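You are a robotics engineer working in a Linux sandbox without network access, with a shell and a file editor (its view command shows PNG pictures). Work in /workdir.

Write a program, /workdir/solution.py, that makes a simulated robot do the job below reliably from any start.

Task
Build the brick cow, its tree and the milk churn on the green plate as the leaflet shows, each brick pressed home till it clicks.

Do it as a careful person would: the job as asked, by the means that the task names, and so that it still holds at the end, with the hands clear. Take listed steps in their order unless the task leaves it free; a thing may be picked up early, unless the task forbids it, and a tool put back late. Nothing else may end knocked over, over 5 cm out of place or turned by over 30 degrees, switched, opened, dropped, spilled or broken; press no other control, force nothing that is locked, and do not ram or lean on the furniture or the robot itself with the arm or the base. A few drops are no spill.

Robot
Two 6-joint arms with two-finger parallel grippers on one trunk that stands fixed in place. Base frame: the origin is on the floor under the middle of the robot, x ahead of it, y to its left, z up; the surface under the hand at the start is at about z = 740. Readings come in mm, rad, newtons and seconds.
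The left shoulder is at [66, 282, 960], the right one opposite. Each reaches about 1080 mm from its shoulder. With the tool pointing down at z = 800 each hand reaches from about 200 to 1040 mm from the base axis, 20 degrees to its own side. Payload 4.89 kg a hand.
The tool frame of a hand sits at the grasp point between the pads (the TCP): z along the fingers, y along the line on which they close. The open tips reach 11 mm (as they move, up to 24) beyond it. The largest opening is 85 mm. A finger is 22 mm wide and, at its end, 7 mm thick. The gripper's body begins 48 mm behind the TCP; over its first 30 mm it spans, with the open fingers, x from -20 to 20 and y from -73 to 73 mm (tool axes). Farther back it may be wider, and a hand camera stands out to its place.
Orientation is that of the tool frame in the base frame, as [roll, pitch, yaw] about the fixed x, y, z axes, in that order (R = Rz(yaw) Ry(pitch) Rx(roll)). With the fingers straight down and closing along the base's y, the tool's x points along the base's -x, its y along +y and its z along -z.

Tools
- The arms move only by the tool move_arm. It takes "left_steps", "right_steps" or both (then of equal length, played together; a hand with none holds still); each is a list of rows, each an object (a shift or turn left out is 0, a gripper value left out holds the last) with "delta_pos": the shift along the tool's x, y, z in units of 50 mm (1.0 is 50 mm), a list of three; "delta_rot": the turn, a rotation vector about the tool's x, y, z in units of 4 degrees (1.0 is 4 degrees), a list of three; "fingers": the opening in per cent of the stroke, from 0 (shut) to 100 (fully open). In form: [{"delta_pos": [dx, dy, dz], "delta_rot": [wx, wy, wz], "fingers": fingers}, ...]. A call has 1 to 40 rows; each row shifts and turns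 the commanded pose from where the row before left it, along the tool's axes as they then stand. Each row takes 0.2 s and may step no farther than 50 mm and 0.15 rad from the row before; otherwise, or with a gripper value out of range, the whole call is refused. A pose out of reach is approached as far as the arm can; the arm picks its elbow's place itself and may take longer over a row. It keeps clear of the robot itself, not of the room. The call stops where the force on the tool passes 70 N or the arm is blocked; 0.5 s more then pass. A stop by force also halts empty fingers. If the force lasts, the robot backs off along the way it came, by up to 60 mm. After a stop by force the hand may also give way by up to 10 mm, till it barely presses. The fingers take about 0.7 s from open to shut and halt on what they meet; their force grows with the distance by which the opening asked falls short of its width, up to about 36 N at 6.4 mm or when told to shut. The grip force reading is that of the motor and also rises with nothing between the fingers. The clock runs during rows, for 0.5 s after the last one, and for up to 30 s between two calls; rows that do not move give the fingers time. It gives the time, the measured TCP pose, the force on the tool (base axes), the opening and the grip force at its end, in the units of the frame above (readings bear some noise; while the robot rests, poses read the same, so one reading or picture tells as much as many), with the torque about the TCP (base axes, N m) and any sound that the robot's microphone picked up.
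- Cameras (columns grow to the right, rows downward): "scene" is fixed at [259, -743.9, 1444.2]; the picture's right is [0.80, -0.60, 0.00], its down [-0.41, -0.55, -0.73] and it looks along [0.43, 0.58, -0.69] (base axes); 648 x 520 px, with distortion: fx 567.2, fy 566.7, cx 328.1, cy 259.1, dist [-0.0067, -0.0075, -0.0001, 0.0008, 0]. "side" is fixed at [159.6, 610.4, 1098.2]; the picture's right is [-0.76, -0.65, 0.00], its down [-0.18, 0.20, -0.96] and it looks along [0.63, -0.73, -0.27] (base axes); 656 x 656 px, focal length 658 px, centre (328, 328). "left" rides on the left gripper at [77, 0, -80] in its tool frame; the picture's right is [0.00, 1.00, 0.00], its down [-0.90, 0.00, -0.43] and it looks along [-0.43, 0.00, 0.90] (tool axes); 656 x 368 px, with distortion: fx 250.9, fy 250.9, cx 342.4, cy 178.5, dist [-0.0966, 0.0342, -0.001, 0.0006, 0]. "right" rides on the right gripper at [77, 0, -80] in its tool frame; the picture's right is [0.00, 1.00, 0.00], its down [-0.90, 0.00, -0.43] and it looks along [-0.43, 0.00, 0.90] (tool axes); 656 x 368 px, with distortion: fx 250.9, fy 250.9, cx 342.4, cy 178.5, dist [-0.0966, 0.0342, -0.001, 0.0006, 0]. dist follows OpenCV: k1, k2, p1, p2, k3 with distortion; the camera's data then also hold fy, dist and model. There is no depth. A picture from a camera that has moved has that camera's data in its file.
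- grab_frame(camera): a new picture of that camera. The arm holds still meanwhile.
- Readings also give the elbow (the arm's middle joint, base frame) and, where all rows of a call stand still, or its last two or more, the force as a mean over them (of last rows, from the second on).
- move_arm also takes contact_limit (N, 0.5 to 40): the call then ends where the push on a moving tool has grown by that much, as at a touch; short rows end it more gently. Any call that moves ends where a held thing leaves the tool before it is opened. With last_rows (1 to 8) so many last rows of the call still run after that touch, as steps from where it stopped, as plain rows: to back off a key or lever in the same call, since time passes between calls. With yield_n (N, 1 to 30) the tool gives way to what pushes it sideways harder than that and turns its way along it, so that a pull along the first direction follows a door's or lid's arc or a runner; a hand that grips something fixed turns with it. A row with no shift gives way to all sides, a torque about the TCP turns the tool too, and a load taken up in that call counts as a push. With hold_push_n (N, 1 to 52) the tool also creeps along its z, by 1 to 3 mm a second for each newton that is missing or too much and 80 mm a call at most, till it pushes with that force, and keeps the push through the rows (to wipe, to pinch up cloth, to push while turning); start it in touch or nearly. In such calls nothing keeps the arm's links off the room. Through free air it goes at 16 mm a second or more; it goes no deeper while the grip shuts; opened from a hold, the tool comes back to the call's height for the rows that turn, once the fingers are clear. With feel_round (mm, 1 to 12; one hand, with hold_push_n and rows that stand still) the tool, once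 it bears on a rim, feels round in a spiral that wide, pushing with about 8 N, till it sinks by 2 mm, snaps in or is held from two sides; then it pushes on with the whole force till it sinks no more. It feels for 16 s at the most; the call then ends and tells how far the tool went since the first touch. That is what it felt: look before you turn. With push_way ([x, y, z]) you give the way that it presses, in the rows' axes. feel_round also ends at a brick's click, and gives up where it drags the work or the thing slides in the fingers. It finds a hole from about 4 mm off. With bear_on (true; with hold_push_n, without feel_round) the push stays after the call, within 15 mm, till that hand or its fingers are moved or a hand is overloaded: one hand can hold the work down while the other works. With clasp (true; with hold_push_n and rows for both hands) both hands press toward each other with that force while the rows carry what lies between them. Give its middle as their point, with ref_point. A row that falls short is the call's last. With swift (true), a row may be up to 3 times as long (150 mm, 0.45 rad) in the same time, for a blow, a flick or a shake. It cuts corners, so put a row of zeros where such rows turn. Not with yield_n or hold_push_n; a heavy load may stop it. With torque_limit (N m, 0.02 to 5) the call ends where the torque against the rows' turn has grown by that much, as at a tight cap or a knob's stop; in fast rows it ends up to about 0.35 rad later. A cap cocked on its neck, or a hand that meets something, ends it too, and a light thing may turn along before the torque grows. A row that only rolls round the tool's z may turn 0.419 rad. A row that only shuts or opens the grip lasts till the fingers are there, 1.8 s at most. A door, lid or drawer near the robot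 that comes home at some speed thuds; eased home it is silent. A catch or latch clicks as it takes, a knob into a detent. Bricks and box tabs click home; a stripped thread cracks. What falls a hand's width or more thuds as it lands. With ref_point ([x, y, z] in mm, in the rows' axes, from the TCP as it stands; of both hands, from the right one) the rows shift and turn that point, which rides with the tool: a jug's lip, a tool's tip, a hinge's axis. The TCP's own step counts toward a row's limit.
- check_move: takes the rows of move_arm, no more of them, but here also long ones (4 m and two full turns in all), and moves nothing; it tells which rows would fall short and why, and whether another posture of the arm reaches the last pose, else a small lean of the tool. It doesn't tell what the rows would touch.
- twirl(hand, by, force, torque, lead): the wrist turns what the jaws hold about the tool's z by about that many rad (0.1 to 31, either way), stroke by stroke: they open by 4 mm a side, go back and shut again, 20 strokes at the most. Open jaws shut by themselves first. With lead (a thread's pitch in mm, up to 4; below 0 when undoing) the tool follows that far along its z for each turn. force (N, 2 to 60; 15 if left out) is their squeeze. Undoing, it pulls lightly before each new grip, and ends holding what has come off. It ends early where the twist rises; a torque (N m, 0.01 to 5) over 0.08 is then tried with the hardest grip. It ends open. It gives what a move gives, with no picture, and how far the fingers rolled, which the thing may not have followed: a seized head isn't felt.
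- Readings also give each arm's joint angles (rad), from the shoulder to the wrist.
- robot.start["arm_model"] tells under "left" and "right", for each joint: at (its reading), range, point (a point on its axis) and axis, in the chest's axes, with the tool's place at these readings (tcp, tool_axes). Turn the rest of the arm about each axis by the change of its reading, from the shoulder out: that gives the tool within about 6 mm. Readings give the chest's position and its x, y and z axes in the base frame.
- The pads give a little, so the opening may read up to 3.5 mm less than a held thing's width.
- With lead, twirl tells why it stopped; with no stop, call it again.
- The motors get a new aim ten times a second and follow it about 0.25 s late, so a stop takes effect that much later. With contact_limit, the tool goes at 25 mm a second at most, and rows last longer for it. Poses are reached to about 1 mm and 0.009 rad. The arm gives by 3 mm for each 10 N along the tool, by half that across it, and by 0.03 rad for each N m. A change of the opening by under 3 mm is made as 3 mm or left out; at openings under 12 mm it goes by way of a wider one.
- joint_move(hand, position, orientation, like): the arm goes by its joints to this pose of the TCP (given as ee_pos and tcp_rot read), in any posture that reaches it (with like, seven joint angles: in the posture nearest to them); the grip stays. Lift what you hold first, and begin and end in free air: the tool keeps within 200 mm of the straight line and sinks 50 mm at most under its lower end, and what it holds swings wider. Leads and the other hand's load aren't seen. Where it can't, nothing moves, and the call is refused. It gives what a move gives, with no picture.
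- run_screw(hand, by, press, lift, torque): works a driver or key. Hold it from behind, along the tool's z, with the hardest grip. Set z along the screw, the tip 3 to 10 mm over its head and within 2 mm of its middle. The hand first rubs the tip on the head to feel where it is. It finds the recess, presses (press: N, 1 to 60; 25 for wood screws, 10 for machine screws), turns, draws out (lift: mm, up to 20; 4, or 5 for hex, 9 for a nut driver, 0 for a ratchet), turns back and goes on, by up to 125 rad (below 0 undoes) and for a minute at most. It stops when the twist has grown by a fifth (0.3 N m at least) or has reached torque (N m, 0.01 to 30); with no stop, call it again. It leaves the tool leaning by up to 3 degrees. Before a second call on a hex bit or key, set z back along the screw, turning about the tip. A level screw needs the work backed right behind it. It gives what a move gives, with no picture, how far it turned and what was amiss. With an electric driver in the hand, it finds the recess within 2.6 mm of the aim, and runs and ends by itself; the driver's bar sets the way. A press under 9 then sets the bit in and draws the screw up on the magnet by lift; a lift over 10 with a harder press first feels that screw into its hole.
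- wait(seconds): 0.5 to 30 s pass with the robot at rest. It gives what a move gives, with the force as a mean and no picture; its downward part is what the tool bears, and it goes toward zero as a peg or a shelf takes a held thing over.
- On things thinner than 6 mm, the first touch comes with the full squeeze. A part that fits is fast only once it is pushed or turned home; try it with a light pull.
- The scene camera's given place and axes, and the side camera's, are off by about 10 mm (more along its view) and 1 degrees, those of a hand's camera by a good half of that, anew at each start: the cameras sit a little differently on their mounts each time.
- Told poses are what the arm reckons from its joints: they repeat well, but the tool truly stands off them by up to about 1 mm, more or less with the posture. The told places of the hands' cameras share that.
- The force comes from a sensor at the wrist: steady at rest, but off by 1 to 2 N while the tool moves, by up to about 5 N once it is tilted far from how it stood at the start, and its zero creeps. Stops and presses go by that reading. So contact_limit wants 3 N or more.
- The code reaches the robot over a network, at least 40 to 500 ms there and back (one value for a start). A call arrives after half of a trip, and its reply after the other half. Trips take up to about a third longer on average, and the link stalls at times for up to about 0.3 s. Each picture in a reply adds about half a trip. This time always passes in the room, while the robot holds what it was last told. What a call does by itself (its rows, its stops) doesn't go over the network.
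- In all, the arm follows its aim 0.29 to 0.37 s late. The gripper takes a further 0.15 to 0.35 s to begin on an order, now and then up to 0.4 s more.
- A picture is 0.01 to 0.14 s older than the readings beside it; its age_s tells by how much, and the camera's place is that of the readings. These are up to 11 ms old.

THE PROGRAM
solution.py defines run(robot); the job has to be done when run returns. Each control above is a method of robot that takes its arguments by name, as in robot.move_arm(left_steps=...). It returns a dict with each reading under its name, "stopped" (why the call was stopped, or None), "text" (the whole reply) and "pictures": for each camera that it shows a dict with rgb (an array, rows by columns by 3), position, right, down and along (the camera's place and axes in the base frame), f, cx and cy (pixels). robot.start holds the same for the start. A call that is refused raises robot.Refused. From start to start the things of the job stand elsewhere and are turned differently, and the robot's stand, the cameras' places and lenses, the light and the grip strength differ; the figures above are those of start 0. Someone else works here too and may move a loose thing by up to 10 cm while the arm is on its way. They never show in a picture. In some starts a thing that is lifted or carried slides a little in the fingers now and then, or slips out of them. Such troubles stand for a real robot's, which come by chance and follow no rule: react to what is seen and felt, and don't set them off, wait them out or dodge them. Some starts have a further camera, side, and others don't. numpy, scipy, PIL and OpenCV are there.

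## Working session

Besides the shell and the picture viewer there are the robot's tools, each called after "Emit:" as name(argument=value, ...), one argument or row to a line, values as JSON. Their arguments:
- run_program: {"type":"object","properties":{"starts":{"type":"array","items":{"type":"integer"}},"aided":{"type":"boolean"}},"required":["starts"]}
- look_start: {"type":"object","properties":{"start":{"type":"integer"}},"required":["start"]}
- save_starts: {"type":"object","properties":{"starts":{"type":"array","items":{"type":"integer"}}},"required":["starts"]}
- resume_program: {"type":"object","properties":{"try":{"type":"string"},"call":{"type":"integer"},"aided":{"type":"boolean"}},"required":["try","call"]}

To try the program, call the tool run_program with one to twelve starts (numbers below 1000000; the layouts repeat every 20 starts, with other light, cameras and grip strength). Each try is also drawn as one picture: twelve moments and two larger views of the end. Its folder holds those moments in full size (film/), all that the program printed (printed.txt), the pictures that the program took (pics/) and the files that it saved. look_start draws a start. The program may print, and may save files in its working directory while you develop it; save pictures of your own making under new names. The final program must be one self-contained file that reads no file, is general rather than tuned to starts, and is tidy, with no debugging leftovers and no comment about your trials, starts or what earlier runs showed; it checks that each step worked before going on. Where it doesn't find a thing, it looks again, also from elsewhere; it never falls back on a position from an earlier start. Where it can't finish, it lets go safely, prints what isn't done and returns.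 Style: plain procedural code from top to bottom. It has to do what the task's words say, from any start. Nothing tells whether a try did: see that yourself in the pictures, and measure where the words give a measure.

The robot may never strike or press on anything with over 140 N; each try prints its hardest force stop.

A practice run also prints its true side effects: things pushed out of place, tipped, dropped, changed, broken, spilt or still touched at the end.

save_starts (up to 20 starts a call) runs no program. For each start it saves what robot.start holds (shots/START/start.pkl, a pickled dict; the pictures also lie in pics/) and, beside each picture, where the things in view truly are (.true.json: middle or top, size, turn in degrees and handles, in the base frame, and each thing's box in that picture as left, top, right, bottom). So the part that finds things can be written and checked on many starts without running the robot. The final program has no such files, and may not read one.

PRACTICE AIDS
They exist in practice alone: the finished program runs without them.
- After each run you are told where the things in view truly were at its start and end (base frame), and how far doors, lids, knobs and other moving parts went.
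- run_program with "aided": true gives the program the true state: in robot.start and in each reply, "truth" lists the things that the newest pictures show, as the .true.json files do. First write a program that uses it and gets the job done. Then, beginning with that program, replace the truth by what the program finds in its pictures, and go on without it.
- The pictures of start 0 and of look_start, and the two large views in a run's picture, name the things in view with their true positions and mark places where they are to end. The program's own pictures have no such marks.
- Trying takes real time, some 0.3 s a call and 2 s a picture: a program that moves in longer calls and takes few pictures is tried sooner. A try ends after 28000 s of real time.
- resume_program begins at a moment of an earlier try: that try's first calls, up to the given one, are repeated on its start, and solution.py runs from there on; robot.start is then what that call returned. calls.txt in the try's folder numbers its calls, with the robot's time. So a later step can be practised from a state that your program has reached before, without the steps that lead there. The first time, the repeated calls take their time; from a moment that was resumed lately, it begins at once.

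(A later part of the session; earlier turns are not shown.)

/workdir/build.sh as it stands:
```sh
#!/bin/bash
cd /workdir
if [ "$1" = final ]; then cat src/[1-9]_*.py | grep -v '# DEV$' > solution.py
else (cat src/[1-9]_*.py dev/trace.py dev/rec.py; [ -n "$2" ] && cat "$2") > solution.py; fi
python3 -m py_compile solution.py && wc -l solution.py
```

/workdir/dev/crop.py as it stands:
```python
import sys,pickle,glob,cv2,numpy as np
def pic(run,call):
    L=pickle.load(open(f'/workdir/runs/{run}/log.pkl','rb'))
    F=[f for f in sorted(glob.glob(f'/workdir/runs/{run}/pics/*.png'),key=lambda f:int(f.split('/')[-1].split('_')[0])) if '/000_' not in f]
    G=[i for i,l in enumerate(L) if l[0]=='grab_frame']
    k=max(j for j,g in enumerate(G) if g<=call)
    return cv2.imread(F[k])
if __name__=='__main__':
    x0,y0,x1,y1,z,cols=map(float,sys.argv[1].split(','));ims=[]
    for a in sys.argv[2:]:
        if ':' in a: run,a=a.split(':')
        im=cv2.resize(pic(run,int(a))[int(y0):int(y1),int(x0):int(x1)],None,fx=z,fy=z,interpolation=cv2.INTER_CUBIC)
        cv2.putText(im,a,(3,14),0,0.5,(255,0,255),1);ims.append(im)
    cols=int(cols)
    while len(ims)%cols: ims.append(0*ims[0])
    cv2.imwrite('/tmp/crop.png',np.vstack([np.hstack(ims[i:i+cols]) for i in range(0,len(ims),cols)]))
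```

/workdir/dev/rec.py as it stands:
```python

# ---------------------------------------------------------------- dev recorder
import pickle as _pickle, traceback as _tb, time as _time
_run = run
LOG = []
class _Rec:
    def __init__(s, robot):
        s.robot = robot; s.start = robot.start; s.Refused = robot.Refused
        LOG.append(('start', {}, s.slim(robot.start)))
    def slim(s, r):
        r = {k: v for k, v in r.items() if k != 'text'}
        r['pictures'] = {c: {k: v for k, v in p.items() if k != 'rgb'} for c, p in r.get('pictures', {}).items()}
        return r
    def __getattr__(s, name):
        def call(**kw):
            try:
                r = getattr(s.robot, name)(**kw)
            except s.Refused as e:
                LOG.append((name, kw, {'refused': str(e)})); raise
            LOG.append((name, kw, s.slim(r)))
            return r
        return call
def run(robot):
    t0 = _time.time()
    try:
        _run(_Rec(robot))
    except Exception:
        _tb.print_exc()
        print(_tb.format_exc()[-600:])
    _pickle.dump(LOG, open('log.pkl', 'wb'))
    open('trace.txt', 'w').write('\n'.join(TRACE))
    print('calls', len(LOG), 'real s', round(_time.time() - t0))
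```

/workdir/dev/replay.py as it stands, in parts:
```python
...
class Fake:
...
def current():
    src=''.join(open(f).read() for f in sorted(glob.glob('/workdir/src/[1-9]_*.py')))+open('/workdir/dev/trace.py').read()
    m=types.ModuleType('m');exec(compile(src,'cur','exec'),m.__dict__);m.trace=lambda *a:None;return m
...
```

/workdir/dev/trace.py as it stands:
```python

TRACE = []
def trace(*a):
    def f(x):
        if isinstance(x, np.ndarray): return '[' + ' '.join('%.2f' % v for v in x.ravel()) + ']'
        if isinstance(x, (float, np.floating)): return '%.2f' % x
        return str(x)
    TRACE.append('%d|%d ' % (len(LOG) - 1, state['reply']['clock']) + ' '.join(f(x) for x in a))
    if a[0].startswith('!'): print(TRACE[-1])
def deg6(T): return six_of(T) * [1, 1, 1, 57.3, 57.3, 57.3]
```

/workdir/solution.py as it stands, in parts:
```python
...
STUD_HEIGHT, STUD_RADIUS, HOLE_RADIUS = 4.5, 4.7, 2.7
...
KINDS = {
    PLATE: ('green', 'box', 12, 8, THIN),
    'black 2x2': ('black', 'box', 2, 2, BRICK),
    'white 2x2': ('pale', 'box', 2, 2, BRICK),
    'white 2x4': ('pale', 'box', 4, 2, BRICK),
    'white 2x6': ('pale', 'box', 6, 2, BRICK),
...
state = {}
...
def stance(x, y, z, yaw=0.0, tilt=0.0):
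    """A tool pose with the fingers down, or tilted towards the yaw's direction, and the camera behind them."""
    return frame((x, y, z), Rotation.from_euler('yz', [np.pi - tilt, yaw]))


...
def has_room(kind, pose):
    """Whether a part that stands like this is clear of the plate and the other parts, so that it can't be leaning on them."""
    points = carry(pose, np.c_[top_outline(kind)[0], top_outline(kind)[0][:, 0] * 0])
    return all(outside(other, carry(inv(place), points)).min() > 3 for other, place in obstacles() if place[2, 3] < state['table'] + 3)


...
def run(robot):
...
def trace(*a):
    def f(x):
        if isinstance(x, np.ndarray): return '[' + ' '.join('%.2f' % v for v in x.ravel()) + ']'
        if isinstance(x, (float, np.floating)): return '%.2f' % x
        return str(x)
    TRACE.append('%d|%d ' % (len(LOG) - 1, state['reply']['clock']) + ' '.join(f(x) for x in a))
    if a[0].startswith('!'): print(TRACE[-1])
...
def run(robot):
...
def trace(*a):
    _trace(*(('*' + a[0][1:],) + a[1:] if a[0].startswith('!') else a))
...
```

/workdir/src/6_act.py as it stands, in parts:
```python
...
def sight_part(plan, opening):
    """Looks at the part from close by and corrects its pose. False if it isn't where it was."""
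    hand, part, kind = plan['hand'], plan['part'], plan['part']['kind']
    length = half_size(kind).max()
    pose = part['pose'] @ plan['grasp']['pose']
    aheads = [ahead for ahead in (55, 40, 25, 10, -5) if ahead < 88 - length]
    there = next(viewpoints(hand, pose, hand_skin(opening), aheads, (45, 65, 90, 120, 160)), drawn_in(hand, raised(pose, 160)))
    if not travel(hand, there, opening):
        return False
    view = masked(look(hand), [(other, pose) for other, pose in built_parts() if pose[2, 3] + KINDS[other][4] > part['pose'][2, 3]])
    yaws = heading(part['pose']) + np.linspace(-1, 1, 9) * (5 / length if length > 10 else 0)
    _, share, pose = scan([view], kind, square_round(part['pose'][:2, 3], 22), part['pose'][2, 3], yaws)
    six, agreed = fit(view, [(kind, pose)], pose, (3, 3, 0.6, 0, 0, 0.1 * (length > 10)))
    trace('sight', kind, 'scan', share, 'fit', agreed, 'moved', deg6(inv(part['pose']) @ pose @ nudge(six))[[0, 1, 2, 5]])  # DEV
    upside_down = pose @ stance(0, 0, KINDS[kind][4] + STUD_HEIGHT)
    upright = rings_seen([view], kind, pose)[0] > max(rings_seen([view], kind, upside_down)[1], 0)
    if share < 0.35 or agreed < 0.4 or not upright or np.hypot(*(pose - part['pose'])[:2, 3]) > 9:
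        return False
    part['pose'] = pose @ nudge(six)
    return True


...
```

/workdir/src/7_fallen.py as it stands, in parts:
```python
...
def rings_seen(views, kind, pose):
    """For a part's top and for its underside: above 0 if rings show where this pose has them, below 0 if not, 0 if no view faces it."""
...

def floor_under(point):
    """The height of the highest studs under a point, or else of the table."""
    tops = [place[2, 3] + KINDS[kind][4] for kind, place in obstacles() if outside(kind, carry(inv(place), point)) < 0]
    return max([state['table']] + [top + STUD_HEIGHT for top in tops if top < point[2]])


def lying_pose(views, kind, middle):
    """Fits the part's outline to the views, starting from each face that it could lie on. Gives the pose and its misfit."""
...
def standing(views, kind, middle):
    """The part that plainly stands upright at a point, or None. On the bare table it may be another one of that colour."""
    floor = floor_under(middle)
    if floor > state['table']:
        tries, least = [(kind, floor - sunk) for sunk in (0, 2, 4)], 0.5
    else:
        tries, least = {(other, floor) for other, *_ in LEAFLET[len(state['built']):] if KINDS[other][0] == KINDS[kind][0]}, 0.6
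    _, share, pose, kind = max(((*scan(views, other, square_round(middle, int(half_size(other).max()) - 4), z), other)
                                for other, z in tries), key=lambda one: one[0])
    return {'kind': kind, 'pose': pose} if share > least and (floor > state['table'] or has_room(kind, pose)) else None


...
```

Emit:
run_program(
  starts=[93,99,100,101,102,103,104,105],
  aided=true,
)

```text
start 93: the program ran to its end; ended at 1291 s after 769 calls; force stops 0; side effects: none; picture: runs/028_start93/film.png
truly, at the start (base frame, mm): green base plate middle [724.0, -218.0, 745.0], turned -7.0 degrees; black two-by-two brick middle [514.0, 86.0, 752.0], turned 32.0 degrees; black two-by-two brick middle [781.0, -106.0, 752.0], turned -148.0 degrees; white two-by-two brick middle [543.0, -370.0, 752.0], turned -45.0 degrees; white two-by-two brick middle [621.0, 198.0, 752.0], turned 24.0 degrees; white two-by-six brick middle [686.0, 11.0, 752.0], turned -138.0 degrees; brown two-by-two brick middle [557.0, -11.0, 752.0], turned 137.0 degrees; white two-by-two brick middle [623.0, 129.0, 752.0], turned -22.0 degrees; brown two-by-three brick middle [574.0, -177.0, 752.0], turned 22.0 degrees; white two-by-four building plate middle [710.0, 199.0, 745.0], turned -105.0 degrees; red two-by-three brick middle [568.0, -90.0, 752.0], turned 127.0 degrees; white two-by-four brick middle [834.0, -500.0, 752.0], turned -164.0 degrees; brown two-by-four brick middle [816.0, 164.0, 752.0], turned 53.0 degrees; pink two-by-two sloped brick middle [606.0, -650.0, 752.0], turned -87.0 degrees; yellow round brick middle [670.0, -331.0, 752.0], turned -119.0 degrees; yellow round brick middle [517.0, -248.0, 752.0], turned 63.0 degrees
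truly, at the end (base frame, mm): green base plate middle [724.0, -218.0, 745.0], turned -7.0 degrees; black two-by-two brick middle [543.0, 84.0, 752.0], turned -149.0 degrees; black two-by-two brick middle [781.0, -106.0, 752.0], turned -148.0 degrees; white two-by-two brick middle [543.0, -370.0, 752.0], turned -45.0 degrees; white two-by-two brick middle [621.0, 198.0, 752.0], turned 24.0 degrees; white two-by-six brick middle [686.0, 11.0, 752.0], turned -138.0 degrees; brown two-by-two brick middle [557.0, -11.0, 752.0], turned 137.0 degrees; white two-by-two brick middle [623.0, 129.0, 752.0], turned -22.0 degrees; brown two-by-three brick middle [574.0, -177.0, 752.0], turned 22.0 degrees; white two-by-four building plate middle [726.0, 209.0, 745.0], turned 72.0 degrees; red two-by-three brick middle [568.0, -90.0, 752.0], turned 127.0 degrees; white two-by-four brick middle [794.0, -481.0, 752.0], turned -119.0 degrees; brown two-by-four brick middle [816.0, 164.0, 752.0], turned 53.0 degrees; pink two-by-two sloped brick middle [606.0, -650.0, 752.0], turned -87.0 degrees; yellow round brick middle [670.0, -331.0, 752.0], turned -119.0 degrees; yellow round brick middle [517.0, -248.0, 752.0], turned 63.0 degrees
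black 2x2/True/99; white 2x4/True/96; white 2x4 plate/True/168; lime 4x4 plate/True/97
The cow, the tree and the churn are built.
calls 770 real s 643

start 99: the program ran to its end; ended at 1067 s after 711 calls; force stops 0; side effects: none; picture: runs/028_start99/film.png
truly, at the start (base frame, mm): green base plate middle [504.0, 26.0, 745.0], turned -1.0 degrees; black two-by-two brick middle [656.0, 133.0, 752.0], turned -105.0 degrees; black two-by-two brick middle [559.0, -203.0, 752.0], turned 172.0 degrees; white two-by-two brick middle [682.0, -294.0, 752.0], turned -87.0 degrees; white two-by-two brick middle [511.0, 426.0, 752.0], turned 124.0 degrees; white two-by-six brick middle [760.0, 89.0, 752.0], turned -123.0 degrees; brown two-by-two brick middle [553.0, 227.0, 752.0], turned 5.0 degrees; white two-by-two brick middle [530.0, 294.0, 752.0], turned -42.0 degrees; brown two-by-three brick middle [544.0, 148.0, 752.0], turned -43.0 degrees; white two-by-four building plate middle [713.0, -79.0, 745.0], turned 42.0 degrees; red two-by-three brick middle [607.0, -118.0, 752.0], turned 162.0 degrees; white two-by-four brick middle [481.0, -91.0, 752.0], turned -89.0 degrees; brown two-by-four brick middle [768.0, 222.0, 752.0], turned -48.0 degrees; pink two-by-two sloped brick middle [528.0, -344.0, 752.0], turned -125.0 degrees; yellow round brick middle [495.0, -163.0, 752.0], turned -151.0 degrees; yellow round brick middle [526.0, -397.0, 752.0], turned 3.0 degrees
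truly, at the end (base frame, mm): green base plate middle [504.0, 26.0, 745.0], turned -1.0 degrees; black two-by-two brick middle [656.0, 133.0, 752.0], turned -105.0 degrees; black two-by-two brick middle [559.0, -203.0, 752.0], turned 172.0 degrees; white two-by-two brick middle [682.0, -294.0, 752.0], turned -87.0 degrees; white two-by-two brick middle [511.0, 426.0, 752.0], turned 124.0 degrees; white two-by-six brick middle [713.0, 16.0, 752.0], turned -118.0 degrees; brown two-by-two brick middle [553.0, 227.0, 752.0], turned 5.0 degrees; white two-by-two brick middle [530.0, 294.0, 752.0], turned -42.0 degrees; brown two-by-three brick middle [544.0, 148.0, 752.0], turned -43.0 degrees; white two-by-four building plate middle [685.0, -84.0, 745.0], turned 42.0 degrees; red two-by-three brick middle [607.0, -118.0, 752.0], turned 162.0 degrees; white two-by-four brick middle [481.0, -91.0, 752.0], turned -89.0 degrees; brown two-by-four brick middle [768.0, 222.0, 752.0], turned -48.0 degrees; pink two-by-two sloped brick middle [528.0, -344.0, 752.0], turned -125.0 degrees; yellow round brick middle [512.0, -167.0, 752.0], turned 7.0 degrees; yellow round brick middle [526.0, -397.0, 752.0], turned 3.0 degrees
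white 2x4 plate/True/83; white 2x6/True/99; yellow round/False/94; lime 2x2/True/96
The cow, the tree and the churn are built.
calls 712 real s 579

start 100: the program ran to its end; ended at 1049 s after 703 calls; force stops 0; side effects: none; picture: runs/028_start100/film.png
truly, at the start (base frame, mm): green base plate middle [662.0, -116.0, 745.0], turned 34.0 degrees; black two-by-two brick middle [726.0, 323.0, 752.0], turned -10.0 degrees; black two-by-two brick middle [663.0, -407.0, 752.0], turned -46.0 degrees; white two-by-two brick middle [694.0, -486.0, 752.0], turned 137.0 degrees; white two-by-two brick middle [917.0, 185.0, 752.0], turned 135.0 degrees; white two-by-six brick middle [937.0, 48.0, 752.0], turned 92.0 degrees; brown two-by-two brick middle [727.0, 46.0, 752.0], turned 88.0 degrees; white two-by-two brick middle [590.0, 152.0, 752.0], turned -167.0 degrees; brown two-by-three brick middle [675.0, 220.0, 752.0], turned 168.0 degrees; white two-by-four building plate middle [803.0, 44.0, 745.0], turned -130.0 degrees; red two-by-three brick middle [637.0, 55.0, 752.0], turned 40.0 degrees; white two-by-four brick middle [661.0, -343.0, 752.0], turned -171.0 degrees; brown two-by-four brick middle [829.0, 183.0, 752.0], turned 179.0 degrees; pink two-by-two sloped brick middle [626.0, -562.0, 752.0], turned 172.0 degrees; yellow round brick middle [570.0, -513.0, 752.0], turned 98.0 degrees; yellow round brick middle [720.0, -266.0, 752.0], turned 82.0 degrees
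truly, at the end (base frame, mm): green base plate middle [662.0, -116.0, 745.0], turned 34.0 degrees; black two-by-two brick middle [726.0, 323.0, 752.0], turned -10.0 degrees; black two-by-two brick middle [663.0, -407.0, 752.0], turned -46.0 degrees; white two-by-two brick middle [694.0, -486.0, 752.0], turned 137.0 degrees; white two-by-two brick middle [917.0, 185.0, 752.0], turned 135.0 degrees; white two-by-six brick middle [937.0, 48.0, 752.0], turned 92.0 degrees; brown two-by-two brick middle [727.0, 46.0, 752.0], turned 88.0 degrees; white two-by-two brick middle [623.0, 139.0, 752.0], turned 13.0 degrees; brown two-by-three brick middle [675.0, 220.0, 752.0], turned 168.0 degrees; white two-by-four building plate middle [803.0, 44.0, 745.0], turned -130.0 degrees; red two-by-three brick middle [646.0, 63.0, 752.0], turned -139.0 degrees; white two-by-four brick middle [661.0, -343.0, 752.0], turned -171.0 degrees; brown two-by-four brick middle [829.0, 183.0, 752.0], turned 179.0 degrees; pink two-by-two sloped brick middle [626.0, -562.0, 752.0], turned 172.0 degrees; yellow round brick middle [586.0, -453.0, 752.0], turned -117.0 degrees; yellow round brick middle [720.0, -266.0, 752.0], turned 82.0 degrees
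red 2x3/True/97; yellow round/False/102; lime 4x4 plate/True/97; white 2x2/True/99
The cow, the tree and the churn are built.
calls 704 real s 568

start 101: the program ran to its end; ended at 1159 s after 700 calls; force stops 0; side effects: none; picture: runs/028_start101/film.png
truly, at the start (base frame, mm): green base plate middle [757.0, -238.0, 745.0], turned -7.0 degrees; black two-by-two brick middle [842.0, 182.0, 752.0], turned 177.0 degrees; black two-by-two brick middle [734.0, -591.0, 752.0], turned -116.0 degrees; white two-by-two brick middle [608.0, -173.0, 752.0], turned 91.0 degrees; white two-by-two brick middle [547.0, 126.0, 752.0], turned -177.0 degrees; white two-by-six brick middle [687.0, 190.0, 752.0], turned -93.0 degrees; brown two-by-two brick middle [566.0, 208.0, 752.0], turned 122.0 degrees; white two-by-two brick middle [819.0, 80.0, 752.0], turned -118.0 degrees; brown two-by-three brick middle [541.0, -53.0, 752.0], turned -41.0 degrees; white two-by-four building plate middle [523.0, -156.0, 745.0], turned -87.0 degrees; red two-by-three brick middle [694.0, 41.0, 752.0], turned -20.0 degrees; white two-by-four brick middle [538.0, -470.0, 752.0], turned -89.0 degrees; brown two-by-four brick middle [616.0, 381.0, 752.0], turned -73.0 degrees; pink two-by-two sloped brick middle [516.0, -379.0, 752.0], turned -148.0 degrees; yellow round brick middle [717.0, -347.0, 752.0], turned 152.0 degrees; yellow round brick middle [683.0, -365.0, 752.0], turned 88.0 degrees
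truly, at the end (base frame, mm): green base plate middle [757.0, -238.0, 745.0], turned -7.0 degrees; black two-by-two brick middle [842.0, 182.0, 752.0], turned 177.0 degrees; black two-by-two brick middle [724.0, -556.0, 752.0], turned -103.0 degrees; white two-by-two brick middle [608.0, -173.0, 752.0], turned 91.0 degrees; white two-by-two brick middle [547.0, 126.0, 752.0], turned -177.0 degrees; white two-by-six brick middle [687.0, 190.0, 752.0], turned -93.0 degrees; brown two-by-two brick middle [566.0, 208.0, 752.0], turned 122.0 degrees; white two-by-two brick middle [819.0, 80.0, 752.0], turned -118.0 degrees; brown two-by-three brick middle [541.0, -53.0, 752.0], turned -41.0 degrees; white two-by-four building plate middle [675.0, -62.0, 745.0], turned -42.0 degrees; red two-by-three brick middle [694.0, 41.0, 752.0], turned -20.0 degrees; white two-by-four brick middle [538.0, -470.0, 752.0], turned -89.0 degrees; brown two-by-four brick middle [616.0, 381.0, 752.0], turned -73.0 degrees; pink two-by-two sloped brick middle [516.0, -379.0, 752.0], turned -148.0 degrees; yellow round brick middle [717.0, -347.0, 752.0], turned 152.0 degrees; yellow round brick middle [683.0, -365.0, 752.0], turned 88.0 degrees
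lime 4x4 plate/True/99; lime 2x2/True/96; black 2x2/True/96; white 2x4 plate/True/100
The cow, the tree and the churn are built.
calls 701 real s 575

start 102: the program ran to its end; ended at 1378 s after 772 calls; force stops 0; side effects: none; picture: runs/028_start102/film.png
truly, at the start (base frame, mm): green base plate middle [739.0, -240.0, 745.0], turned 5.0 degrees; black two-by-two brick middle [533.0, -205.0, 752.0], turned 116.0 degrees; black two-by-two brick middle [473.0, -107.0, 752.0], turned 135.0 degrees; white two-by-two brick middle [772.0, -89.0, 752.0], turned 75.0 degrees; white two-by-two brick middle [703.0, -8.0, 752.0], turned 46.0 degrees; white two-by-six brick middle [592.0, 134.0, 752.0], turned 64.0 degrees; brown two-by-two brick middle [650.0, 281.0, 752.0], turned -30.0 degrees; white two-by-two brick middle [501.0, 333.0, 752.0], turned -142.0 degrees; brown two-by-three brick middle [488.0, 50.0, 752.0], turned 133.0 degrees; white two-by-four building plate middle [572.0, -90.0, 745.0], turned 139.0 degrees; red two-by-three brick middle [670.0, -125.0, 752.0], turned 93.0 degrees; white two-by-four brick middle [577.0, -576.0, 752.0], turned 67.0 degrees; brown two-by-four brick middle [775.0, 191.0, 752.0], turned 127.0 degrees; pink two-by-two sloped brick middle [521.0, -280.0, 752.0], turned -26.0 degrees; yellow round brick middle [497.0, -366.0, 752.0], turned 156.0 degrees; yellow round brick middle [748.0, -612.0, 752.0], turned -85.0 degrees
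truly, at the end (base frame, mm): green base plate middle [739.0, -240.0, 745.0], turned 5.0 degrees; black two-by-two brick middle [533.0, -205.0, 752.0], turned 116.0 degrees; black two-by-two brick middle [473.0, -107.0, 752.0], turned 135.0 degrees; white two-by-two brick middle [772.0, -89.0, 752.0], turned 75.0 degrees; white two-by-two brick middle [703.0, -8.0, 752.0], turned 46.0 degrees; white two-by-six brick middle [675.0, 133.0, 752.0], turned 14.0 degrees; brown two-by-two brick middle [650.0, 281.0, 752.0], turned -30.0 degrees; white two-by-two brick middle [501.0, 333.0, 752.0], turned -142.0 degrees; brown two-by-three brick middle [488.0, 50.0, 752.0], turned 133.0 degrees; white two-by-four building plate middle [594.0, -100.0, 745.0], turned -125.0 degrees; red two-by-three brick middle [670.0, -125.0, 752.0], turned 93.0 degrees; white two-by-four brick middle [606.0, -517.0, 752.0], turned 68.0 degrees; brown two-by-four brick middle [775.0, 191.0, 752.0], turned 127.0 degrees; pink two-by-two sloped brick middle [553.0, -317.0, 752.0], turned -29.0 degrees; yellow round brick middle [497.0, -366.0, 752.0], turned 156.0 degrees; yellow round brick middle [748.0, -612.0, 752.0], turned -85.0 degrees
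white 2x4/True/96; white 2x6/True/164; white 2x4 plate/True/156; pink slope/True/48
The cow, the tree and the churn are built.
calls 773 real s 664

start 103: the program ran to its end; ended at 1236 s after 682 calls; force stops 0; side effects: none; picture: runs/028_start103/film.png
truly, at the start (base frame, mm): green base plate middle [762.0, -158.0, 745.0], turned -93.0 degrees; black two-by-two brick middle [646.0, -135.0, 752.0], turned -118.0 degrees; black two-by-two brick middle [642.0, -304.0, 752.0], turned 130.0 degrees; white two-by-two brick middle [878.0, -377.0, 752.0], turned 23.0 degrees; white two-by-two brick middle [816.0, 83.0, 752.0], turned -141.0 degrees; white two-by-six brick middle [871.0, 302.0, 752.0], turned -167.0 degrees; brown two-by-two brick middle [892.0, 137.0, 752.0], turned 177.0 degrees; white two-by-two brick middle [922.0, 47.0, 752.0], turned -25.0 degrees; brown two-by-three brick middle [635.0, 47.0, 752.0], turned 73.0 degrees; white two-by-four building plate middle [631.0, 157.0, 745.0], turned -54.0 degrees; red two-by-three brick middle [731.0, 14.0, 752.0], turned -2.0 degrees; white two-by-four brick middle [828.0, -577.0, 752.0], turned 51.0 degrees; brown two-by-four brick middle [734.0, 316.0, 752.0], turned 74.0 degrees; pink two-by-two sloped brick middle [625.0, -230.0, 752.0], turned 80.0 degrees; yellow round brick middle [891.0, -326.0, 752.0], turned -152.0 degrees; yellow round brick middle [731.0, -575.0, 752.0], turned 155.0 degrees
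truly, at the end (base frame, mm): green base plate middle [762.0, -158.0, 745.0], turned -93.0 degrees; black two-by-two brick middle [646.0, -135.0, 752.0], turned -118.0 degrees; black two-by-two brick middle [793.0, -420.0, 752.0], turned -51.0 degrees; white two-by-two brick middle [878.0, -377.0, 752.0], turned 23.0 degrees; white two-by-two brick middle [846.0, 54.0, 752.0], turned -142.0 degrees; white two-by-six brick middle [871.0, 302.0, 752.0], turned -167.0 degrees; brown two-by-two brick middle [892.0, 137.0, 752.0], turned 177.0 degrees; white two-by-two brick middle [922.0, 47.0, 752.0], turned -25.0 degrees; brown two-by-three brick middle [635.0, 47.0, 752.0], turned 73.0 degrees; white two-by-four building plate middle [631.0, 157.0, 745.0], turned -54.0 degrees; red two-by-three brick middle [731.0, 14.0, 752.0], turned -2.0 degrees; white two-by-four brick middle [828.0, -577.0, 752.0], turned 51.0 degrees; brown two-by-four brick middle [734.0, 316.0, 752.0], turned 74.0 degrees; pink two-by-two sloped brick middle [625.0, -230.0, 752.0], turned 80.0 degrees; yellow round brick middle [891.0, -326.0, 752.0], turned -152.0 degrees; yellow round brick middle [754.0, -518.0, 752.0], turned 63.0 degrees
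white 2x2/True/83; black 2x2/True/96; lime 4x4 plate/True/97; yellow round/True/96
The cow, the tree and the churn are built.
calls 683 real s 592

start 104: the program ran to its end; ended at 1169 s after 684 calls; force stops 0; side effects: none; picture: runs/028_start104/film.png
truly, at the start (base frame, mm): green base plate middle [558.0, -151.0, 745.0], turned -89.0 degrees; black two-by-two brick middle [698.0, -210.0, 752.0], turned 148.0 degrees; black two-by-two brick middle [451.0, -384.0, 752.0], turned -39.0 degrees; white two-by-two brick middle [427.0, -81.0, 752.0], turned 155.0 degrees; white two-by-two brick middle [675.0, -148.0, 752.0], turned -173.0 degrees; white two-by-six brick middle [495.0, 224.0, 752.0], turned 81.0 degrees; brown two-by-two brick middle [684.0, -11.0, 752.0], turned -132.0 degrees; white two-by-two brick middle [630.0, 69.0, 752.0], turned -178.0 degrees; brown two-by-three brick middle [693.0, 216.0, 752.0], turned -9.0 degrees; white two-by-four building plate middle [435.0, 388.0, 745.0], turned -142.0 degrees; red two-by-three brick middle [485.0, 47.0, 752.0], turned 178.0 degrees; white two-by-four brick middle [631.0, -324.0, 752.0], turned -10.0 degrees; brown two-by-four brick middle [518.0, 350.0, 752.0], turned 118.0 degrees; pink two-by-two sloped brick middle [599.0, -465.0, 752.0], turned 134.0 degrees; yellow round brick middle [531.0, -295.0, 752.0], turned 142.0 degrees; yellow round brick middle [589.0, -592.0, 752.0], turned 85.0 degrees
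truly, at the end (base frame, mm): green base plate middle [558.0, -151.0, 745.0], turned -89.0 degrees; black two-by-two brick middle [698.0, -210.0, 752.0], turned 148.0 degrees; black two-by-two brick middle [451.0, -384.0, 752.0], turned -39.0 degrees; white two-by-two brick middle [427.0, -81.0, 752.0], turned 155.0 degrees; white two-by-two brick middle [675.0, -148.0, 752.0], turned -173.0 degrees; white two-by-six brick middle [487.0, 181.0, 752.0], turned 33.0 degrees; brown two-by-two brick middle [684.0, -11.0, 752.0], turned -132.0 degrees; white two-by-two brick middle [630.0, 69.0, 752.0], turned -178.0 degrees; brown two-by-three brick middle [693.0, 216.0, 752.0], turned -9.0 degrees; white two-by-four building plate middle [438.0, 310.0, 745.0], turned -94.0 degrees; red two-by-three brick middle [456.0, 44.0, 752.0], turned -40.0 degrees; white two-by-four brick middle [631.0, -324.0, 752.0], turned -10.0 degrees; brown two-by-four brick middle [518.0, 350.0, 752.0], turned 118.0 degrees; pink two-by-two sloped brick middle [599.0, -465.0, 752.0], turned 134.0 degrees; yellow round brick middle [552.0, -344.0, 752.0], turned -84.0 degrees; yellow round brick middle [589.0, -592.0, 752.0], turned 85.0 degrees
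red 2x3/True/97; yellow round/True/96; white 2x4 plate/True/90; white 2x6/True/97
The cow, the tree and the churn are built.
calls 685 real s 589

start 105: the program ran to its end; ended at 1296 s after 744 calls; force stops 0; side effects: none; picture: runs/028_start105/film.png
truly, at the start (base frame, mm): green base plate middle [845.0, -119.0, 745.0], turned -117.0 degrees; black two-by-two brick middle [707.0, -11.0, 752.0], turned 95.0 degrees; black two-by-two brick middle [820.0, -315.0, 752.0], turned 153.0 degrees; white two-by-two brick middle [757.0, -601.0, 752.0], turned -29.0 degrees; white two-by-two brick middle [672.0, 285.0, 752.0], turned -172.0 degrees; white two-by-six brick middle [960.0, 198.0, 752.0], turned -4.0 degrees; brown two-by-two brick middle [758.0, 78.0, 752.0], turned -80.0 degrees; white two-by-two brick middle [815.0, 126.0, 752.0], turned -14.0 degrees; brown two-by-three brick middle [817.0, 245.0, 752.0], turned 65.0 degrees; white two-by-four building plate middle [836.0, 378.0, 745.0], turned 107.0 degrees; red two-by-three brick middle [894.0, 92.0, 752.0], turned 53.0 degrees; white two-by-four brick middle [742.0, -305.0, 752.0], turned 5.0 degrees; brown two-by-four brick middle [646.0, 111.0, 752.0], turned -33.0 degrees; pink two-by-two sloped brick middle [888.0, -270.0, 752.0], turned -111.0 degrees; yellow round brick middle [674.0, -456.0, 752.0], turned -172.0 degrees; yellow round brick middle [723.0, -460.0, 752.0], turned -91.0 degrees
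truly, at the end (base frame, mm): green base plate middle [845.0, -119.0, 745.0], turned -117.0 degrees; black two-by-two brick middle [725.0, -34.0, 752.0], turned -132.0 degrees; black two-by-two brick middle [820.0, -315.0, 752.0], turned 153.0 degrees; white two-by-two brick middle [757.0, -601.0, 752.0], turned -29.0 degrees; white two-by-two brick middle [672.0, 285.0, 752.0], turned -172.0 degrees; white two-by-six brick middle [960.0, 198.0, 752.0], turned -4.0 degrees; brown two-by-two brick middle [758.0, 78.0, 752.0], turned -80.0 degrees; white two-by-two brick middle [815.0, 126.0, 752.0], turned -14.0 degrees; brown two-by-three brick middle [817.0, 245.0, 752.0], turned 65.0 degrees; white two-by-four building plate middle [836.0, 378.0, 745.0], turned 107.0 degrees; red two-by-three brick middle [894.0, 92.0, 752.0], turned 53.0 degrees; white two-by-four brick middle [733.0, -330.0, 752.0], turned 3.0 degrees; brown two-by-four brick middle [646.0, 111.0, 752.0], turned -33.0 degrees; pink two-by-two sloped brick middle [888.0, -270.0, 752.0], turned -111.0 degrees; yellow round brick middle [674.0, -456.0, 752.0], turned -172.0 degrees; yellow round brick middle [723.0, -460.0, 752.0], turned -91.0 degrees
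lime 4x4 plate/True/83; lime 2x2/True/96; black 2x2/True/148; white 2x4/True/108
The cow, the tree and the churn are built.
calls 745 real s 633
```

```bash
cd /workdir; for r in 99 100; do sed -n '/FLIPPED yellow/,/RESULT yellow/p' runs/028_start$r/trace.txt | grep -v 'reached\|pinched\|reply\|set down' | cut -c1-200; echo; done; for r in runs/028_*; do grep -H 'no righting' $r/trace.txt; done
```

```text
464|696 *FLIPPED yellow round
464|696 *search [516.00 -166.53]
476|706 stock 1 20 of 20 []
479|715 sight yellow round scan 0.69 fit 0.30 moved [0.25 0.43 0.01 -0.00]
479|715 *search [512.00 -167.00]
492|730 stock 0 20 of 20 []
492|730 *voted yellow round [512.00 -166.00 751.50] 1.85
504|750 *standing yellow round yellow round [511.00 -167.00]
506|754 sight yellow round scan 0.72 fit 0.33 moved [0.26 0.37 0.02 -0.00]
506|754 *search [511.00 -167.00]
518|765 stock 0 20 of 20 []
518|765 *voted yellow round [512.00 -166.00 751.50] 1.83
530|784 *standing yellow round yellow round [511.00 -167.00]
533|793 sight yellow round scan 0.70 fit 0.62 moved [0.97 -2.03 -0.05 0.00]
533|793 *search [511.00 -167.00]
546|808 stock 0 20 of 20 []
546|808 *voted yellow round [512.00 -166.00 751.50] 1.81
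558|828 *standing yellow round yellow round [511.00 -167.00]
558|828 *RESULT yellow round False missing [] calls 94

291|428 *FLIPPED yellow round
291|428 *search [586.16 -488.09]
303|439 stock 1 20 of 20 []
305|441 sight yellow round scan 0.76 fit 0.55 moved [-1.26 0.13 -0.07 0.00]
305|441 *search [586.00 -452.00]
317|451 stock 0 19 of 20 ['grey round']
317|451 *voted yellow round [588.00 -454.00 751.59] 1.50
329|471 *standing yellow round yellow round [586.00 -452.00]
329|471 *voted grey round [844.00 -46.00 743.59] 2.05
341|493 *standing grey round grey round [835.00 -66.00]
343|498 sight yellow round scan 0.76 fit 0.57 moved [-0.79 1.48 -0.08 0.00]
343|498 *search [586.00 -452.00]
355|508 stock 0 20 of 20 []
355|508 *voted yellow round [584.00 -454.00 755.59] 1.46
367|527 *standing yellow round yellow round [585.00 -452.00]
369|533 sight yellow round scan 0.76 fit 0.55 moved [-0.89 -0.09 -0.07 0.00]
369|533 *search [585.00 -452.00]
381|543 stock 0 20 of 20 []
381|543 *voted yellow round [584.00 -454.00 755.59] 1.45
393|563 *standing yellow round yellow round [586.00 -453.00]
393|563 *RESULT yellow round False missing [] calls 102
```

```bash
cd /workdir; python3 dev/crop.py 260,40,420,200,2,5 028_start99:479 028_start99:494 028_start99:498 028_start99:500 028_start99:533 028_start100:305 028_start100:319 028_start100:323 028_start100:325 028_start100:343; cat dev/coll.py; grep -c standing runs/02[0-8]_*/trace.txt | grep -v ':0' | tr '\n' ' '
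```

```text
import sys,pickle,glob,cv2,numpy as np;sys.path.insert(0,'/workdir/dev')
from replay import current
m=current()
def items(pat='*'):
    for p in sorted(glob.glob(f'/workdir/runs/{pat}/coll.pkl')):
        F,out=pickle.load(open(p,'rb'))
        for name,i,v,s,a,r in out:
            yield p.split('/')[-2],name,i,(lambda v=v,s=s,F=F:mk(F,v,s)),s,a,r
def mk(F,v,s):
    m.state.update(s);m.state['rays']={} if m.state.get('F') is not F else m.state['rays'];m.state['F']=F;m.state.setdefault('search area',np.ones((460,850)))
    rgb=cv2.imread(F[v['k']])[...,::-1].astype(np.float32)
    tint=m.tint_of(rgb)-s['wood'][v['hand']]
    mis=[(((tint-np.float32(a))/np.float32(b))**2).sum(-1)+2*np.log(np.prod(b)) for a,b in m.TINTS.values()]
    return m.masked({**v,'rgb':rgb,'image':cv2.GaussianBlur(16*np.sqrt(rgb+4),(0,0),0.6),'colour':np.uint8(np.argmin(mis,0))})
runs/025_start71/trace.txt:1 runs/025_start73/trace.txt:1 runs/025_start79/trace.txt:2 runs/025_start81/trace.txt:2 runs/025_start82/trace.txt:2 runs/026_start79/trace.txt:1 runs/026_start80/trace.txt:2 runs/026_start84/trace.txt:2 runs/026_start85/trace.txt:1 runs/027_start100/trace.txt:1 runs/027_start101/trace.txt:1 runs/027_start102/trace.txt:1 runs/028_start100/trace.txt:4 runs/028_start102/trace.txt:1 runs/028_start105/trace.txt:1 runs/028_start99/trace.txt:4 
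```

View /tmp/crop.png

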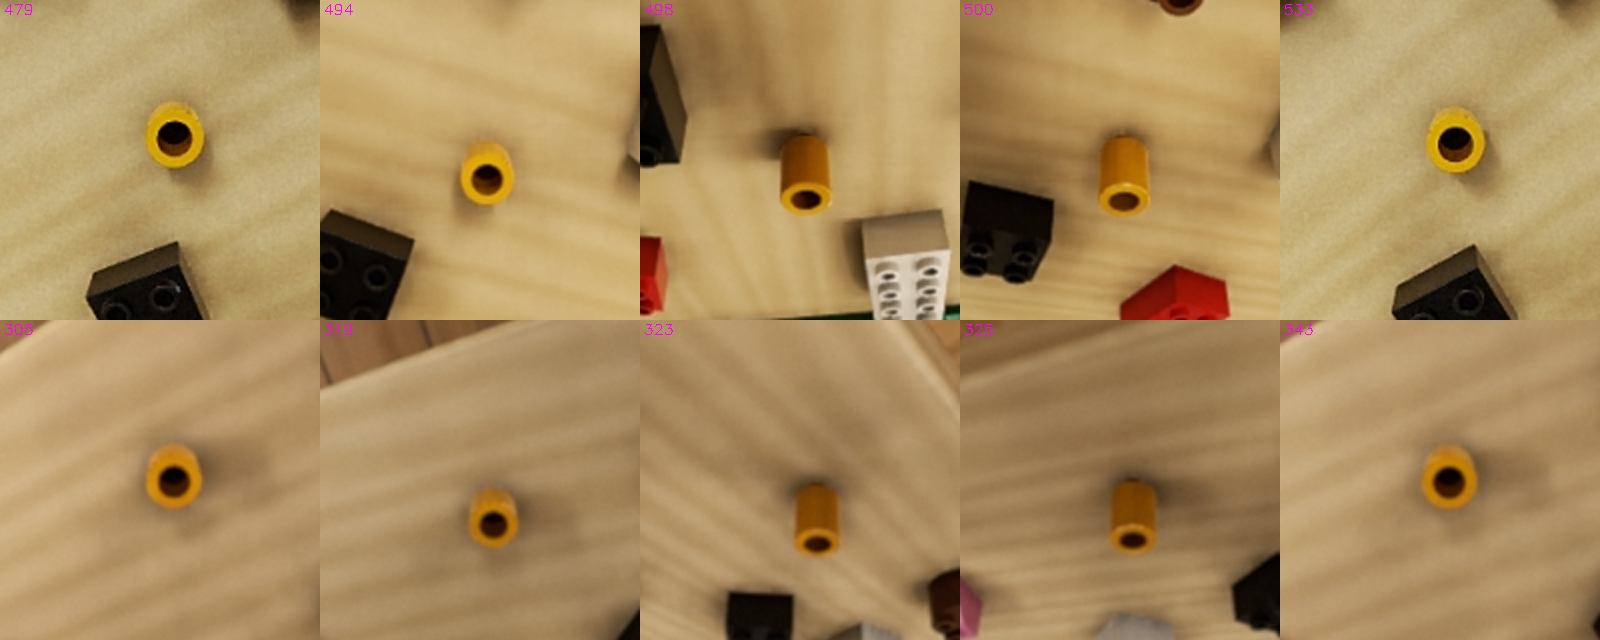

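```bash
cd /workdir; python3 - <<'E'
s=open('src/6_act.py').read()
s=s.replace("""    upside_down = pose @ stance(0, 0, KINDS[kind][4] + STUD_HEIGHT)
    upright = rings_seen([view], kind, pose)[0] > max(rings_seen([view], kind, upside_down)[1], 0)
    if share < 0.35 or agreed < 0.4 or not upright or np.hypot""","""    if share < 0.35 or agreed < 0.4 or not studs_up([view], kind, pose) or np.hypot""")
open('src/6_act.py','w').write(s)
s=open('src/7_fallen.py').read()
s=s.replace("""def floor_under(point):""","""def studs_up(views, kind, pose):
    \"\"\"Whether a part that seems to stand at this pose shows its studs rather than its underside.\"\"\"
    upside_down = pose @ stance(0, 0, KINDS[kind][4] + STUD_HEIGHT)
    return rings_seen(views, kind, pose)[0] > max(rings_seen(views, kind, upside_down)[1], 0)


def floor_under(point):""")
s=s.replace("""    return {'kind': kind, 'pose': pose} if share > least and (floor > state['table'] or has_room(kind, pose)) else None
""","""    plain = share > least and studs_up(views, kind, pose) and (floor > state['table'] or has_room(kind, pose))
    return {'kind': kind, 'pose': pose} if plain else None
""")
open('src/7_fallen.py','w').write(s)
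E
cat > dev/restand.py <<'E'
import sys,os,types,io,contextlib;sys.path.insert(0,'/workdir/dev')
from replay import *
from multiprocessing import Pool
def whole(run):
    p=f'/workdir/runs/{run}/solution.py';m=types.ModuleType('m');exec(compile(open(p).read(),p,'exec'),m.__dict__);return m
def one(run):
    os.makedirs('/tmp/rp'+run,exist_ok=True);os.chdir('/tmp/rp'+run)
    last=[int(l.split('|')[0]) for l in open(f'/workdir/runs/{run}/trace.txt') if 'standing' in l][-1]
    m=whole(run);cur=current();f=Fake(run,last+1);out=[]
    old=m.standing
    def standing(views,kind,middle):
        r=old(views,kind,middle)
        if r is not None:
            cur.state.clear();cur.state.update(m.state)
            k,p=r['kind'],r['pose']
            a=cur.rings_seen(views,k,p)[0];b=cur.rings_seen(views,k,p@cur.stance(0,0,cur.KINDS[k][4]+4.5))[1]
            s='%s:%d %s z %.0f top %.2f under %.2f'%(run,f.i,k,p[2,3],a,b)
            if a<=max(b,0):
                q,mis=cur.lying_pose(views,kind,middle);s+=' -> up %s'%(None if q is None else np.round(q[:3,2],2))
            out.append(s)
        return r
    m.standing=standing
    with contextlib.redirect_stdout(io.StringIO()),contextlib.redirect_stderr(io.StringIO()): m.run(f)
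    return '\n'.join(out) or run+' nothing, reached %d'%f.i
if __name__=='__main__':
    runs=[p.split('/')[-2] for p in sorted(glob.glob('/workdir/runs/02[5-8]*/trace.txt')) if 'standing' in open(p).read()][::-1]
    with Pool(2) as P:
        for o in P.imap(one,runs): print(o,flush=True)
E
OMP_NUM_THREADS=1 timeout 3000 python3 dev/restand.py
```

```text
028_start99:253 white 2x6 z 739 top 0.37 under -0.34
028_start99:504 yellow round z 739 top 0.30 under 0.48 -> up [ 0.02  0.02 -1.  ]
028_start99:530 yellow round z 739 top 0.29 under 0.49 -> up [ 0.02  0.02 -1.  ]
028_start99:558 yellow round z 739 top 0.29 under 0.49 -> up [ 0.01  0.01 -1.  ]
028_start105:673 brown 2x2 z 739 top 0.31 under -0.32
028_start102:665 white 2x4 z 740 top 0.49 under -0.27
028_start100:329 yellow round z 740 top 0.29 under 0.48 -> up [ 0.05  0.01 -1.  ]
028_start100:341 grey round z 740 top 0.42 under -0.15
028_start100:367 yellow round z 740 top 0.32 under 0.49 -> up [ 0.02  0.02 -1.  ]
028_start100:393 yellow round z 740 top 0.27 under 0.51 -> up [ 0.01 -0.   -1.  ]
027_start102:93 black 2x2 z 740 top 0.23 under -0.20
027_start101:112 grey round z 739 top 0.46 under -0.13
027_start100:112 brown round z 739 top 0.39 under 0.14
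026_start85:517 pink slope z 866 top 0.39 under -0.32
026_start84:333 red 2x3 z 750 top 0.37 under -0.24
026_start84:518 pink slope z 866 top 0.43 under -0.32
026_start80:185 grey round z 740 top 0.41 under -0.17
026_start80:448 pink slope z 862 top 0.47 under -0.37
026_start79:414 pink slope z 863 top 0.44 under -0.37
025_start82:93 black 2x2 z 740 top 0.23 under -0.21
025_start82:196 white 2x2 z 751 top -0.01 under 0.35 -> up [ 0.08 -0.   -1.  ]
025_start81:912 pink slope z 751 top 0.20 under -0.34
025_start81:958 pink slope z 750 top 0.36 under -0.34
025_start79:460 white 2x4 plate z 827 top 0.46 under -0.32
025_start79:602 pink slope z 863 top 0.48 under -0.37
025_start73:165 white 2x2 z 751 top 0.06 under 0.41 -> up [-0.02  0.02 -1.  ]
025_start71:713 yellow round z 740 top 0.30 under -0.01
```

```bash
cd /workdir; ./build.sh dev; cp -r src dev/src_029
```

```text
1774 solution.py
```

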